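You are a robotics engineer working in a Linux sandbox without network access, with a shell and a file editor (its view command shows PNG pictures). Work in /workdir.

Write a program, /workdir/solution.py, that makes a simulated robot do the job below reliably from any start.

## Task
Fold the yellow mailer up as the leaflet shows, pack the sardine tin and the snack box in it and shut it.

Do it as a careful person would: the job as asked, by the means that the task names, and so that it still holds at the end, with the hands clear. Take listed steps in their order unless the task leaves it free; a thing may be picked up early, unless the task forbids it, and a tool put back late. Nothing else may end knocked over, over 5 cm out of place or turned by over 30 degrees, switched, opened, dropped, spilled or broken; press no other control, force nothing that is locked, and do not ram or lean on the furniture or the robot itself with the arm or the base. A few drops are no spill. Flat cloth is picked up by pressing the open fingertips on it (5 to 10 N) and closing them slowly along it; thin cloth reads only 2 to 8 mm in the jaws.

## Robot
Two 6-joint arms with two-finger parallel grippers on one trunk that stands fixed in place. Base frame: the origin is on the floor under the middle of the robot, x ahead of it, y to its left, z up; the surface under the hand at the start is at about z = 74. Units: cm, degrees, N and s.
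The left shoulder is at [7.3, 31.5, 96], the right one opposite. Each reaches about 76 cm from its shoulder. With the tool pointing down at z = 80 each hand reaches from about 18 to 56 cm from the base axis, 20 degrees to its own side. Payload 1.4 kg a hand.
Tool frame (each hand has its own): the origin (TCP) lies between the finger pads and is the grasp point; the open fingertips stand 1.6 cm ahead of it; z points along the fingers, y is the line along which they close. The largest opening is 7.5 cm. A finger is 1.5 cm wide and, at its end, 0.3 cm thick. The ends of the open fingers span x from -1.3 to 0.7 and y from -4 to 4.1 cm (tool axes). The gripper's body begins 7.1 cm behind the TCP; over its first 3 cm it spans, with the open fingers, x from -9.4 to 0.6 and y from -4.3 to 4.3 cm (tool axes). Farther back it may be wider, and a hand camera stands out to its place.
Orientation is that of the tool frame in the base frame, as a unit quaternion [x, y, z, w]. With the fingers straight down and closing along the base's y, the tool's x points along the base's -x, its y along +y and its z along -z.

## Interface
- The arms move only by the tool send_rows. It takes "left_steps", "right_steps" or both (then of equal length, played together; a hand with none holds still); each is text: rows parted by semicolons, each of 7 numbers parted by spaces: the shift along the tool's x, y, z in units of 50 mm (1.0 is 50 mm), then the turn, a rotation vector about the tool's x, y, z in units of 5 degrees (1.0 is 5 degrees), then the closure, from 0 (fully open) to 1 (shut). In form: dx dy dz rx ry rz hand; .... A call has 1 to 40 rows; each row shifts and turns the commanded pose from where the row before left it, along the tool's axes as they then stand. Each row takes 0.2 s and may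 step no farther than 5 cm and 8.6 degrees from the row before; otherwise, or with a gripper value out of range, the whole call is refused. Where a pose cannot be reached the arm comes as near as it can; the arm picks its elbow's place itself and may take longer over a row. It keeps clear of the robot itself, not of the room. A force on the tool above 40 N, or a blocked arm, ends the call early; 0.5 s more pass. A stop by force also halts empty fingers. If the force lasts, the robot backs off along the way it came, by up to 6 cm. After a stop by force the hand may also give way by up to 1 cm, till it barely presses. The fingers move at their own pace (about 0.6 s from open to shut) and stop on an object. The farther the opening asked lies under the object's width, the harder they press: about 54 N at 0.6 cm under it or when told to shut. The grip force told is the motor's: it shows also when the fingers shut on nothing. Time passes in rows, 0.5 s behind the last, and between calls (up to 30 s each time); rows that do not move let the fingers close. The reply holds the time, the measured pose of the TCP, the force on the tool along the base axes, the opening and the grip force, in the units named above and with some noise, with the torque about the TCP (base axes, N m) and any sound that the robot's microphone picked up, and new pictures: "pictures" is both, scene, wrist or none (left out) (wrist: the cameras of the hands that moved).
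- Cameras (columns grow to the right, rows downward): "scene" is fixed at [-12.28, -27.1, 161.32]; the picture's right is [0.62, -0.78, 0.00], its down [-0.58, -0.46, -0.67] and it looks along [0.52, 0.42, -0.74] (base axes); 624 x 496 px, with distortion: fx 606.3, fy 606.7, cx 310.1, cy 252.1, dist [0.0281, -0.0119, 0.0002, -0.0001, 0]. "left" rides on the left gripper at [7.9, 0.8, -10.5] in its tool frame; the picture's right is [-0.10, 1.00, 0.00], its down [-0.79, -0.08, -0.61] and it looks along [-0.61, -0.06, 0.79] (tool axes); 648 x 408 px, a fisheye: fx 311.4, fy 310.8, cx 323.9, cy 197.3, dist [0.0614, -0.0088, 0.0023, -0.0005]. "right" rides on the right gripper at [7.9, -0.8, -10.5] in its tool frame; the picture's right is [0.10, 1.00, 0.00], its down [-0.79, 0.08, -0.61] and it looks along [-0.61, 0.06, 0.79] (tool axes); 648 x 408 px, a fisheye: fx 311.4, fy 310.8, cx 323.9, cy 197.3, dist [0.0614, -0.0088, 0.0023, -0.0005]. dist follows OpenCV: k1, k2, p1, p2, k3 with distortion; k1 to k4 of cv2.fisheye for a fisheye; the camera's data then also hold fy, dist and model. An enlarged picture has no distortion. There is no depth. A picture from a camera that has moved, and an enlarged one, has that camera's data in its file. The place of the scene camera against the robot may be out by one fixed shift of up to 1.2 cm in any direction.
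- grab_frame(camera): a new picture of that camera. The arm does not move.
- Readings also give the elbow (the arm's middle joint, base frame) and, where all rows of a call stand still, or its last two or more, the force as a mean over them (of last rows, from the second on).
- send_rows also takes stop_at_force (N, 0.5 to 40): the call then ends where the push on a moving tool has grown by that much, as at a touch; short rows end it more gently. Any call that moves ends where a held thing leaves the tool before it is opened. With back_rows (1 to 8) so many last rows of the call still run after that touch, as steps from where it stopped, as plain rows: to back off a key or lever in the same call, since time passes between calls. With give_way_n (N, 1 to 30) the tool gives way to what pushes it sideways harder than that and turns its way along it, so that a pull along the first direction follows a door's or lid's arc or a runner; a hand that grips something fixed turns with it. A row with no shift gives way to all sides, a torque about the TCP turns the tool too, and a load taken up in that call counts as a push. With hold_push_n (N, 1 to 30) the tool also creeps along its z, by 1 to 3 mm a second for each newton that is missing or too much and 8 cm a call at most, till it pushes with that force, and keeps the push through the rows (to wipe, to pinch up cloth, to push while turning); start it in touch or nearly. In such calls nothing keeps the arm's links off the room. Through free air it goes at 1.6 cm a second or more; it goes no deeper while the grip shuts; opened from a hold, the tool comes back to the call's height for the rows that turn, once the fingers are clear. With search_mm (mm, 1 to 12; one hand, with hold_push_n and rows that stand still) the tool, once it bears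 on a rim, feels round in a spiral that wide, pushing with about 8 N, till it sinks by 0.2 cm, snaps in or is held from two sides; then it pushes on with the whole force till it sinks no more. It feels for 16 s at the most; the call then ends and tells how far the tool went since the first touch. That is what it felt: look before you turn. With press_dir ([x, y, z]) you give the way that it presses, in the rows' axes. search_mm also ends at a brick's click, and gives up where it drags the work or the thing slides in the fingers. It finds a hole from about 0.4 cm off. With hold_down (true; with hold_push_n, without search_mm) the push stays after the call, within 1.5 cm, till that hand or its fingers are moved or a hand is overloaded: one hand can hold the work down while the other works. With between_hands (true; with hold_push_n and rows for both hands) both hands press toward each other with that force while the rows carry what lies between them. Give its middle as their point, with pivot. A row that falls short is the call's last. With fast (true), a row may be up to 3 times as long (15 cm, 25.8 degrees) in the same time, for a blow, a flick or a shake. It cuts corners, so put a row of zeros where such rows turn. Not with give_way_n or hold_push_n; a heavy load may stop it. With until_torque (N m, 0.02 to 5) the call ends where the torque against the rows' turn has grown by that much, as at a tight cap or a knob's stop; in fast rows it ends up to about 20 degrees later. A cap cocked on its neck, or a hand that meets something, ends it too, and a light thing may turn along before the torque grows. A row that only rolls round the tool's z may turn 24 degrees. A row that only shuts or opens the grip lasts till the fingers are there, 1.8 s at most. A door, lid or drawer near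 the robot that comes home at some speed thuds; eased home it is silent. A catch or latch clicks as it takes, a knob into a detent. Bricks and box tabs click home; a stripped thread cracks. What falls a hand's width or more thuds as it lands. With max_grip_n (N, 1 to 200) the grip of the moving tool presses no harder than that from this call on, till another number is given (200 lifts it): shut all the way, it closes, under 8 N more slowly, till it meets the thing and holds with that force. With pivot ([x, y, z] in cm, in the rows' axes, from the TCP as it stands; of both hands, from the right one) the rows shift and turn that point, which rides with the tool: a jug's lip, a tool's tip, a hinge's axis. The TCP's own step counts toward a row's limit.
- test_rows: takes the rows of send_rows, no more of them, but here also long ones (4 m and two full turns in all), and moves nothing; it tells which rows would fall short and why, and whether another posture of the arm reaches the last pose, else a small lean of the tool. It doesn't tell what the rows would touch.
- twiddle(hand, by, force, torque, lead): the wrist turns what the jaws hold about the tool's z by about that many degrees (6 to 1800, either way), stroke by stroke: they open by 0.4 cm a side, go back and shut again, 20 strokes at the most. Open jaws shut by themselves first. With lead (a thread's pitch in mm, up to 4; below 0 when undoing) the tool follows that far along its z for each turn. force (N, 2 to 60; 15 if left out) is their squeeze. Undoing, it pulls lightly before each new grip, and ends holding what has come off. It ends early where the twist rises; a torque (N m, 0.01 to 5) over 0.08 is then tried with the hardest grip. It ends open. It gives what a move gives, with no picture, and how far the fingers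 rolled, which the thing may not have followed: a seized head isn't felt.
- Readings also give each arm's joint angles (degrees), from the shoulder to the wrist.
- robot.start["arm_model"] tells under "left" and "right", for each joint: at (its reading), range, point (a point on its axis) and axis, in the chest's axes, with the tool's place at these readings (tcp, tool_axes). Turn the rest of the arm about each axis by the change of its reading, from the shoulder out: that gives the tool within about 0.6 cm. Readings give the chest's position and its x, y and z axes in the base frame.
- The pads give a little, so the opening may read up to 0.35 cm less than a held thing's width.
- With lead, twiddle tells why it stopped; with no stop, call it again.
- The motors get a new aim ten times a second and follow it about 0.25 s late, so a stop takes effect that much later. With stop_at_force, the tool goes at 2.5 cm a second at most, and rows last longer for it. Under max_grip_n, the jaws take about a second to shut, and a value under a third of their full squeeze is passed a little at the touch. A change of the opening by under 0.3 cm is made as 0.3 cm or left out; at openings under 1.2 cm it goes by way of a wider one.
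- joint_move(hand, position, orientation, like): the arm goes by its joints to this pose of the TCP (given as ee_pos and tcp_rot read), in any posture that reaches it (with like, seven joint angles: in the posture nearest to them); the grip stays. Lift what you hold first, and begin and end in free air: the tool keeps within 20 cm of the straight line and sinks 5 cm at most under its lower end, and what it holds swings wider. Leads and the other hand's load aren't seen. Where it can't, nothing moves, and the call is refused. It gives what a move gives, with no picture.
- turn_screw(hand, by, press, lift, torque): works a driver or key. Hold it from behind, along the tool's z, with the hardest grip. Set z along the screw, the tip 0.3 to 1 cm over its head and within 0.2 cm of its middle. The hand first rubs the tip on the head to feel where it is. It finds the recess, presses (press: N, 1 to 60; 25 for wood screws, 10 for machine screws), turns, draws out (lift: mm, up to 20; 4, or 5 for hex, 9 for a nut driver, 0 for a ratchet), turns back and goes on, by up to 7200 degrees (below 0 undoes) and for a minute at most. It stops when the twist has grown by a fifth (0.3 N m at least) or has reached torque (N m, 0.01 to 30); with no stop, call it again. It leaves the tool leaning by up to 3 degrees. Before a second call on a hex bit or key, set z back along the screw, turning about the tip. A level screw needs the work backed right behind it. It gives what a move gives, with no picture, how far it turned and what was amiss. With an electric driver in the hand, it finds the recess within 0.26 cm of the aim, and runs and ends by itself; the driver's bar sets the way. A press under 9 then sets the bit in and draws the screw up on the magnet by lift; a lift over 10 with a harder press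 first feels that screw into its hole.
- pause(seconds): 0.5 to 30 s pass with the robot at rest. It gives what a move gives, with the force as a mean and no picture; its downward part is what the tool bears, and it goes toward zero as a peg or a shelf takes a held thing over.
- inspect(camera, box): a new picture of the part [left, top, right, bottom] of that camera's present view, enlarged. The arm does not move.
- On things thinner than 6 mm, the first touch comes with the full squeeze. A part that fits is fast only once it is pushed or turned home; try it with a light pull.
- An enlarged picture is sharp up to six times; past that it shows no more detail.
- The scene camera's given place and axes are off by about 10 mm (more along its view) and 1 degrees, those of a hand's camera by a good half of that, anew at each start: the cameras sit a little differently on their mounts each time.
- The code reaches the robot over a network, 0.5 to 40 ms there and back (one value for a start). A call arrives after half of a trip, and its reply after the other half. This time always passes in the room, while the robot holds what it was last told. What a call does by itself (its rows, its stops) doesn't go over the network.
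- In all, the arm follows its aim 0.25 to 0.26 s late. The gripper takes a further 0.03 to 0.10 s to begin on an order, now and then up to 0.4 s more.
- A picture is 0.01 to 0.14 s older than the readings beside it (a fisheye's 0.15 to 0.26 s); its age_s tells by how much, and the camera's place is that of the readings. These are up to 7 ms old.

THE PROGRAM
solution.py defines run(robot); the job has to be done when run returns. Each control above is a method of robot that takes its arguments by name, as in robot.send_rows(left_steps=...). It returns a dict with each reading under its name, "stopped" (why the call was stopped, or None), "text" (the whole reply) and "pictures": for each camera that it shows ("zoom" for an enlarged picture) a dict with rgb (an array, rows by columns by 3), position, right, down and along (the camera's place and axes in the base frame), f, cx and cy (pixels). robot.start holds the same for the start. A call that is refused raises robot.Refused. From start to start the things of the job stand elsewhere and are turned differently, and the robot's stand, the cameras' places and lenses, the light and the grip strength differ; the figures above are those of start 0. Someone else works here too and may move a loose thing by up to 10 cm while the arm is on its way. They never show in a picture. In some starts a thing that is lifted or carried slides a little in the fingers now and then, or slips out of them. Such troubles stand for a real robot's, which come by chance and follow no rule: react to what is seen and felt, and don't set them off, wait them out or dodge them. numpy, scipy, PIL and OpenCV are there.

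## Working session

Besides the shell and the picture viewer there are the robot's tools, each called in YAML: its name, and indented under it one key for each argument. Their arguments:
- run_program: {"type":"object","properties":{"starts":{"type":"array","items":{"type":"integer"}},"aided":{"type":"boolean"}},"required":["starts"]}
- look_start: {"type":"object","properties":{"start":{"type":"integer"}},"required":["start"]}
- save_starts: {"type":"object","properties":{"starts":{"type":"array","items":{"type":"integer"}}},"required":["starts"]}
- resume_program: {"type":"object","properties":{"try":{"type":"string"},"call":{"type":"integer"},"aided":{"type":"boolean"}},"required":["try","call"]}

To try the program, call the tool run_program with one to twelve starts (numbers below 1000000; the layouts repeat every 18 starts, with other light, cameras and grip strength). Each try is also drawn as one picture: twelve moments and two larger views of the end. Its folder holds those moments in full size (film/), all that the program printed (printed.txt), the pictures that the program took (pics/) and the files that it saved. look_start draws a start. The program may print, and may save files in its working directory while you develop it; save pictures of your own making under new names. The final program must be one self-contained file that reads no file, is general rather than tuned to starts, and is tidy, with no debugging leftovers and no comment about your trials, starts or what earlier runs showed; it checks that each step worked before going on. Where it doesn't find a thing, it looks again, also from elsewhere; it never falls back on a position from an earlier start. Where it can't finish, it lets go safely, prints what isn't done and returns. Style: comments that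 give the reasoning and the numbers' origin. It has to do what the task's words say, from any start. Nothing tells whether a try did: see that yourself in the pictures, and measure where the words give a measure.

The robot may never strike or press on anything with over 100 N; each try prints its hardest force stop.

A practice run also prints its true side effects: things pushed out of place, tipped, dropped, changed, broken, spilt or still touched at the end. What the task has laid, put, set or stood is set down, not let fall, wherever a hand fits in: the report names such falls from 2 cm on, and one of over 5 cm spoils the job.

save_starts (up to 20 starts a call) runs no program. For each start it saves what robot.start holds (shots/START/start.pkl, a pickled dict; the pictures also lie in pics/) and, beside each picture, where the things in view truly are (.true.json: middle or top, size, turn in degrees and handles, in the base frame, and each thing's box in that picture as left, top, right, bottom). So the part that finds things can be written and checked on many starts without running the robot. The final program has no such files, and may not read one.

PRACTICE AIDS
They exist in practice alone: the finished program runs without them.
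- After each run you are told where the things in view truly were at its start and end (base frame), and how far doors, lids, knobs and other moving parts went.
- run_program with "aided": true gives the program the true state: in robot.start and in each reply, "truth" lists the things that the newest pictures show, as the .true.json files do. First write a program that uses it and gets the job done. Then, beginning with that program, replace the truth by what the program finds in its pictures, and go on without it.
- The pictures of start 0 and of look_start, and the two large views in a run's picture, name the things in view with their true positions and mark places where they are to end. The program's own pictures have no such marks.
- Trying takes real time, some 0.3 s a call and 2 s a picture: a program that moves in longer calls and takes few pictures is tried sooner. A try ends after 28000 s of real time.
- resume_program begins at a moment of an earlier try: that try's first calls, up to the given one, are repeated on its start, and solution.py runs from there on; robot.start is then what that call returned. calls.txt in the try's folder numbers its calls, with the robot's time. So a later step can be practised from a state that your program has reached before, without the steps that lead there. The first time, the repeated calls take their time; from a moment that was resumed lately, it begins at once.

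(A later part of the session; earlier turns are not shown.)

```bash
cd /workdir; wc -l src/*.py dev/h.py dev/exp.py; cat dev/exp.py; cat solution.py
```

```text
  322 src/p1_base.py
   55 src/p2_box.py
  264 src/p3_vision.py
  173 src/p4_ways.py
  598 src/p5_job.py
   80 dev/h.py
    3 dev/exp.py
 1495 total
from h import *
def run(robot):
    J=Dev(robot);J.prepare();J.save('a');J.fold_up();J.save('b');J.fill();J.save('c');J.close_up()
import sys,importlib,traceback
sys.path.insert(0,'/workdir/dev')
def run(robot):
    for m in('sol','h','exp'): sys.modules.pop(m,None)
    import exp
    try: exp.run(robot)
    except Exception: open('log.txt','a').write(traceback.format_exc()[-900:])
```

```bash
cd /workdir; cat src/p1_base.py src/p2_box.py
```

```text
from collections import namedtuple
from itertools import product

import cv2
import numpy as np
from scipy.ndimage import map_coordinates
from scipy.optimize import least_squares
from scipy.spatial.transform import Rotation

TABLE = 74.0


class Trouble(Exception):
    """A step did not turn out as it should."""


# ---------------------------------------------------------------- poses (cm, degrees)

def sind(a):
    return np.sin(np.radians(a))


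def cosd(a):
    return np.cos(np.radians(a))


def rot(x=0.0, y=0.0, z=0.0):
    return cv2.Rodrigues(np.radians([x, y, z]))[0]


def rotvec(R):
    return Rotation.from_matrix(R[:3, :3]).as_rotvec(degrees=True)


def pose(p=(0, 0, 0), R=np.eye(3)):
    T = np.eye(4)
    T[:3, :3], T[:3, 3] = R, p
    return T


def inv(T):
    return pose(-T[:3, :3].T @ T[:3, 3], T[:3, :3].T)


def apply(T, points):
    return np.asarray(points, float) @ T[:3, :3].T + T[:3, 3]


def twist(x):
    return pose(x[:3], rot(*x[3:]))


def flat(x, y, heading, z=TABLE):
    return pose([x, y, z], rot(z=heading))


def heading(T):
    return np.degrees(np.arctan2(T[1, 0], T[0, 0]))


def about(point, R):
    """The turn R about an axis through the point."""
    return pose(point, R) @ pose(-np.asarray(point, float))


def length(v):
    return np.linalg.norm(v, axis=-1)


# ---------------------------------------------------------------- the arms

TIP = np.array([0.1, 0, 1.6])           # middle of the fingers' ends, in the tool frame
DOWN = np.diag([-1.0, 1, -1])           # fingers straight down, closing along y
MIRROR = np.diag([1.0, -1, 1, 1])

# Links as robot.start["arm_model"] shows them: yaw, shoulder, elbow, wrist pitch, wrist side, roll.
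UPPER_ARM, FOREARM, WRIST, ELBOW_KINK = 26.4, 25.22, 7.4, 13.76
HAND = np.array([4.44, 0, 16.64])
# A joint's motor yields to a load (80 N m/rad in the arm, 10 in the wrist), in degrees per N m.
GIVE = np.degrees(1 / np.array([80, 80, 80, 10, 10, 10.0]))
# What the readings don't show, as expected value and spread: six joint offsets, the camera's
# seat, the arm's seat on the chest, and each joint's flex behind its motor in degrees per N m.
FIT_MEAN = np.r_[np.zeros(16), -1.4, 0, 0, 0.09, 0.08, 0.83, 1.5, 0.7]
FIT_SPREAD = np.r_[[1.5] * 6, [0.5] * 3, [0.9] * 3, [0.5] * 3, [0.7] * 3, 1e-3, 0.03, 0.04, 0.15, 0.3, 0.3]
# The joints' friction: so many degrees a joint stops short of its command.
FRICTION = np.array([0.12, 0.23, 0.22, 0.14, 0.15, 0.13])
MOST_TRIM = np.array([2.5, 2.5, 2.5, 7, 7, 5])          # degrees; about 8 N at the fingertips


def chain(sign, q):
    """Tool pose, and each joint's point and axis, at the joint angles q."""
    T, points, axes = pose([6, 30 * sign, 96]), [], []
    for offset, k, angle in (((0, 0, 0), 2, q[0]), ((2, 0, 0), 1, q[1]), ((0, 0, UPPER_ARM), 1, q[2] - ELBOW_KINK),
                             ((0, 0, FOREARM), 1, q[3] + ELBOW_KINK), ((0, 0, WRIST), 0, -q[4]), ((0, 0, 0), 2, q[5])):
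        link, i, j = pose(offset), (k + 1) % 3, (k + 2) % 3
        link[i, i] = link[j, j] = cosd(angle)
        link[j, i] = sind(angle)
        link[i, j] = -link[j, i]
        T = T @ link
        points.append(T[:3, 3])
        axes.append(T[:3, k] * (-1 if k == 0 else 1))
    return T @ pose(HAND), np.array(points), np.array(axes)


def joints(sign, T):
    """Joint angles (elbow up) for a tool pose, and the degrees left to the nearest limit."""
    x, z = T[:3, 0], T[:3, 2]
    wrist = apply(T, -HAND) - [6, 30 * sign, 96]
    yaw = np.arctan2(wrist[1], wrist[0])
    ahead, aside = np.array([np.cos(yaw), np.sin(yaw), 0]), np.array([-np.sin(yaw), np.cos(yaw), 0])
    pitch = np.arctan2(z @ ahead, z[2]) % (2 * np.pi)
    r, h = wrist @ ahead - 2 - WRIST * np.sin(pitch), wrist[2] - WRIST * np.cos(pitch)
    span = np.hypot(r, h)
    elbow = np.arccos(np.clip((span ** 2 - UPPER_ARM ** 2 - FOREARM ** 2) / (2 * UPPER_ARM * FOREARM), -1, 1))
    shoulder = np.arctan2(r, h) - np.arctan2(FOREARM * np.sin(elbow), UPPER_ARM + FOREARM * np.cos(elbow))
    x0 = ahead * np.cos(pitch) - [0, 0, np.sin(pitch)]
    q = np.degrees([yaw, shoulder, elbow, pitch - shoulder - elbow, np.arcsin(np.clip(z @ aside, -1, 1)),
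                    np.arctan2(x @ np.cross(z, x0), x @ x0)]) + [0, 0, ELBOW_KINK, -ELBOW_KINK, 0, 0]
    return q, min(88 - abs(q[3]), 88 - abs(q[4]), 118 - abs(q[5]), 175 - q[2], 118 - q[1], 88 + q[1],
                  (UPPER_ARM + FOREARM - span) * 10)


def weight_torques(T, points, axes):
    """The arm's own weight at each joint (N m), less its usual value, which the offsets take up."""
    centres = np.r_[(points[1:4] + points[2:5]) / 2, [apply(T, [-4, 0, -11])]]
    carried = np.array([1.2, 0.9, 0.45, 0.8]) * (np.array([1, 2, 3, 5]) >= np.arange(6)[:, None])   # kg
    lever = carried @ centres - carried.sum(1)[:, None] * points
    return 0.098 * (lever[:, 0] * axes[:, 1] - lever[:, 1] * axes[:, 0]) - [0, 11, 6, 0, 0, 0]


class Way:
    """A pose of the tool, with the jaws' gap and the force that the tool is to exert at its point pt."""

    def __init__(self, T, gap=None, force=(0, 0, 0), pt=TIP, torque=(0, 0, 0)):
        self.T, self.gap = T, gap
        self.force, self.pt, self.torque = (np.array(v, float) for v in (force, pt, torque))

    @property
    def point(self):
        return apply(self.T, self.pt)

    def but(self, **changes):
        return Way(**{**vars(self), **changes})

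    def moved(self, frame):
        return Way(frame @ self.T, self.gap, frame[:3, :3] @ self.force, self.pt, frame[:3, :3] @ self.torque)

    def mirrored(self):
        m = np.array([1, -1, 1])
        return Way(MIRROR @ self.T @ MIRROR, self.gap, m * self.force, m * self.pt, -m * self.torque)

    def toward(self, goal, t):
        """Part way to the goal: its point goes straight while the tool turns evenly."""
        R = self.T[:3, :3] @ rot(*t * rotvec(inv(self.T) @ goal.T))
        mix = [a + t * (b - a) for a, b in ((apply(self.T, goal.pt), goal.point), (self.force, goal.force),
                                            (self.torque, goal.torque), (self.gap, goal.gap), (self.pt, goal.pt))]
        return Way(pose(mix[0] - R @ goal.pt, R), mix[3], mix[1], mix[4], mix[2])


def way(point, R, gap=None, force=(0, 0, 0), pt=TIP):
    """The tool turned by R with its point pt at the given point."""
    return Way(pose(np.asarray(point, float) - R @ np.asarray(pt, float), R), gap, force, pt)


class Arm:
    """What is known of one arm. Poses are true ones, except 'read' and 'command'."""

    def __init__(self, name, reply):
        self.name, self.sign = name, 1 if name == "left" else -1
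        self.fit = FIT_MEAN.copy()
        self.update(reply)
        self.mount = inv(self.read) @ camera_pose(reply["pictures"][name])
        self.rest_here(self.opening)

    def update(self, reply):
        self.read = pose(reply[self.name + "_ee_pos"], Rotation.from_quat(reply[self.name + "_tcp_rot"]).as_matrix())
        self.opening = reply[self.name + "_opening"]
        self.q = joints(self.sign, self.read)[0]

    def rest_here(self, gap):
        self.command, self.lead, self.trim = self.read, np.zeros(6), np.zeros(6)
        self.aim = Way(self.true(), gap)
        self.aim_q = self.q

    def refit(self, fit):
        self.fit = fit
        self.aim = self.aim.but(T=self.model(self.aim_q, weight_torques(*chain(self.sign, self.aim_q)), fit))

    def seat(self, fit):
        root = np.array([6, 30 * self.sign, 92])
        return pose(root) @ twist(fit[12:18]) @ pose(-root)

    def model(self, q, torques, fit):
        return self.seat(fit) @ chain(self.sign, q + fit[:6] + fit[18:] * torques)[0]

    def true(self):
        """Where the tool is. The wrist's lag behind its command tells the load that bends it further."""
        lag = joints(self.sign, self.command)[0] - self.q - FRICTION * self.lead
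        load = lag / GIVE * [0, 0, 0, 1, 1, 1]
        return self.model(self.q, weight_torques(*chain(self.sign, self.q)) - load, self.fit)

    def camera(self):
        return self.true() @ self.mount @ twist(self.fit[6:12])

    def margin(self, w):
        return joints(self.sign, inv(self.seat(self.fit)) @ w.T)[1]

    def correct(self, gain):
        """Trims the command by a share of what the tool lacks to its aim, and tells that in cm."""
        now, seat = self.true(), inv(self.seat(self.fit))
        lack = joints(self.sign, seat @ self.aim.T)[0] - joints(self.sign, seat @ now)[0]
        self.trim = np.clip(self.trim + gain * lack, -MOST_TRIM, MOST_TRIM)
        return max(length(apply(now, self.aim.pt) - self.aim.point), 0.15 * length(rotvec(inv(now) @ self.aim.T)))

    def readings_for(self, w):
        """The joints' readings when the tool is at w and exerts its force, and the load on each joint."""
        q = joints(self.sign, inv(self.seat(self.fit)) @ w.T)[0]
        T, points, axes = chain(self.sign, q)
        load = (axes * (np.cross(apply(T, w.pt) - points, w.force) / 100 + w.torque)).sum(1)
        return q - self.fit[:6] - self.fit[18:] * (weight_torques(T, points, axes) - load), load

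    def rows_to(self, w):
        """Rows that take the tool to w. The command leads by the load's give and by the friction."""
        q, load = self.readings_for(w)
        self.lead = np.clip(self.lead + (q - self.aim_q) / 0.3, -1, 1)
        goal = chain(self.sign, q + GIVE * load + FRICTION * self.lead + self.trim)[0]
        if joints(self.sign, goal)[1] < 0.5:
            raise Trouble(f"the {self.name} arm can't reach there")
        step = inv(self.command) @ goal
        self.command, self.aim, self.aim_q = goal, w, q
        return step


class Rig:
    """Both arms, moved together along lists of ways."""

    def __init__(self, robot):
        self.robot, self.reply = robot, robot.start
        self.left, self.right = self.arms = [Arm(name, robot.start) for name in ("left", "right")]

    def call(self, control, **arguments):
        reply = getattr(self.robot, control)(**arguments)
        if "left_ee_pos" in reply:
            self.reply = reply
            for arm in self.arms:
                arm.update(reply)
        return reply

    def move(self, plan, step=3.0, turn=6.0, still=0, **options):
        """plan: {arm: way or ways}, played together, at most step cm and turn degrees a row."""
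        plan = {arm: ways if isinstance(ways, list) else [ways] for arm, ways in plan.items()}
        before = {arm: dict(vars(arm)) for arm in plan}
        rows = {arm: [] for arm in plan}
        try:
            for i in range(max(map(len, plan.values()))):
                self.add_leg({arm: ways[min(i, len(ways) - 1)] for arm, ways in plan.items()}, step, turn, rows)
        except Trouble:
            for arm in plan:
                vars(arm).update(before[arm])
            raise
        for arm in plan:
            rows[arm] += [self.row(np.eye(4), arm.aim.gap)] * still
        heard = ""
        for first in range(0, len(rows[arm]), 40):
            reply = self.call("send_rows", **{arm.name + "_steps": ";".join(text[first:first + 40])
                                              for arm, text in rows.items()}, **options)
            heard += reply["text"]
            if reply["stopped"] or "out of reach" in reply["text"]:
                for arm in plan:
                    arm.rest_here(arm.aim.gap)
                raise Trouble(reply["stopped"] or "an arm could not go on")
        return heard

    def fly(self, arm, ways):
        """Fast, through free air: straight, or by the joints where a straight line would leave their ranges."""
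        path, seat, shares = [arm.aim.but(force=[0, 0, 0], torque=[0, 0, 0])], arm.seat(arm.fit), np.arange(1, 8) / 8
        for w in ways if isinstance(ways, list) else [ways]:
            last, w = path[-1], w.but(gap=path[-1].gap if w.gap is None else w.gap)
            if min(arm.margin(last.toward(w, t)) for t in shares) < min(4, arm.margin(last), arm.margin(w)):
                a, b = (joints(arm.sign, inv(seat) @ v.T)[0] for v in (last, w))
                path += [Way(seat @ chain(arm.sign, a + t * (b - a))[0], w.gap) for t in shares]
            path.append(w)
        arm.trim = np.zeros(6)
        self.move({arm: path[1:]}, step=4, turn=8)

    def settle(self, plan, tries=3, within=0.15, gain=0.7, **options):
        """As move, and then makes up for what friction and loads keep the tools short of their aims."""
        heard = ""
        for _ in range(tries):
            heard += self.move(plan, **options)
            plan = {arm: arm.aim for arm in plan}
            if max([arm.correct(gain) for arm in plan]) < within:
                break
        return heard

    def jaws(self, arm, gap, force=200):
        """Opens or shuts the jaws, and waits till they stand still: under a light grip they are slow."""
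        arm.aim = arm.aim.but(gap=gap)
        for _ in range(5):
            before = arm.opening
            self.call("send_rows", **{arm.name + "_steps": self.row(np.eye(4), gap)}, max_grip_n=force)
            if min(abs(arm.opening - before), abs(arm.opening - gap)) < 0.1:
                return

    def add_leg(self, goals, step, turn, rows):
        starts = {arm: arm.aim for arm in goals}
        goals = {arm: w if w.gap is not None else w.but(gap=arm.aim.gap) for arm, w in goals.items()}
        count = max(max(length(w.point - apply(starts[arm].T, w.pt)) / step,
                        length(rotvec(inv(starts[arm].T) @ w.T)) / turn) for arm, w in goals.items())
        count = max(1, int(np.ceil(count - 1e-6)))
        for k in range(1, count + 1):
            steps = {arm: arm.rows_to(starts[arm].toward(w, k / count)) for arm, w in goals.items()}
            # A change of the lead may make a row too long (5 cm, 8.6 degrees): it is split.
            parts = 1 + int(max(max(length(D[:3, 3]) / 4.9, length(rotvec(D)) / 8.5) for D in steps.values()))
            for arm, D in steps.items():
                R = rot(*rotvec(D) / parts)
                rows[arm] += [self.row(pose(np.linalg.matrix_power(R.T, n) @ D[:3, 3] / parts, R), arm.aim.gap)
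                              for n in range(parts)]

    @staticmethod
    def row(step, gap):
        return " ".join(f"{v:.6f}" for v in (*step[:3, 3] / 5, *rotvec(step) / 5, np.clip(1 - gap / 7.5, 0, 1)))


# ---------------------------------------------------------------- the mailer
# Its frame: origin under the middle of the floor, X toward the lid, Y to the left. The sizes
# are measured on the flat blank; a crease turns about the middle of the card's thickness.

CARD = 0.3
HALF_X, RIM, LID_CREASE, TUCK_CREASE = 6.15, 6.4, 12.44, 24.36


def symmetric(half):
    return half + [(x, -y) for x, y in half[::-1] if y]


# name: (parent, a point of the crease, direction away from the crease, outline)
PANELS = {
    "floor": (None, (0, 0), (1, 0), symmetric([(-HALF_X, 10.32), (HALF_X, 10.32)])),
    "front": ("floor", (-HALF_X, 0), (-1, 0),
              symmetric([(-11.31, 0), (-11.45, 0.55), (-11.85, 0.95), (-12.4, 1.1), (-12.4, 10.03), (-HALF_X, 10.03)])),
    "back": ("floor", (HALF_X, 0), (1, 0), symmetric([(HALF_X, 10.03), (LID_CREASE, 10.03)])),
    "lid": ("back", (LID_CREASE, 0), (1, 0), symmetric([(LID_CREASE, 9.25), (TUCK_CREASE, 9.25)])),
    "tuck": ("lid", (TUCK_CREASE, 0), (1, 0),
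             symmetric([(TUCK_CREASE, 8.76), (28.0, 8.75), (28.75, 8.57), (29.49, 8.09), (29.93, 7.4), (30.12, 6.65)])),
}
SIDE_PANELS = {
    "front ear": ("front", (-HALF_X, 10), [(-12.19, 10), (-11.96, 13.25), (-10.6, 15.71), (-6.85, 15.71),
                                           (-6.47, 15.35), (-6.47, 10)]),
    "back ear": ("back", (HALF_X, 10), [(6.47, 10), (6.47, 15.35), (6.85, 15.71), (10.66, 15.71), (12.04, 13.25),
                                        (12.25, 10)]),
    "outer": ("floor", (0, 10.32), [(-6.3, 10.32), (-6.3, 16.65), (6.3, 16.65), (6.3, 10.32)]),
    "top": ("outer", (0, 16.63), [(-5.87, 16.63), (-5.87, 17.31), (5.87, 17.31), (5.87, 16.63)]),
    "inner": ("top", (0, 17.31), [(-5.87, 17.31), (-5.57, 23.37), (-4.55, 23.37), (-4.4, 23.75), (-2.1, 23.75),
                                  (-1.95, 23.37), (1.95, 23.37), (2.1, 23.75), (4.4, 23.75), (4.55, 23.37),
                                  (5.57, 23.37), (5.87, 17.31)]),
    "wing": ("lid", (LID_CREASE, 9.21), [(12.7, 9.21), (12.9, 10.15), (13.29, 11.03), (13.99, 11.91), (15.04, 12.86),
                                         (16.49, 13.85), (17.8, 14.59), (21.88, 14.59), (23.74, 9.21)]),
}
PANELS.update({f"{side} {name}": (f"{side} {parent}" if parent in SIDE_PANELS else parent, (x, sign * y), (0, sign),
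                                  [(a, sign * b) for a, b in outline])
               for side, sign in (("left", 1), ("right", -1))
               for name, (parent, (x, y), outline) in SIDE_PANELS.items()})


def fold(angles):
    """For each panel, the motion that takes it from its place in the flat blank to its folded place."""
    placed = {None: np.eye(4)}
    for name, (parent, crease, (dx, dy), _) in PANELS.items():
        a = angles.get(name, 0)
        placed[name] = placed[parent] @ about([*crease, CARD / 2], rot(a * dy, -a * dx)) if a else placed[parent]
    return placed


def on_panel(name, angles, x, y, off=0.0):
    """The point (x, y) of the flat blank when folded, off cm away from the panel's outer face."""
    return apply(fold(angles)[name], [x, y, -off])
```

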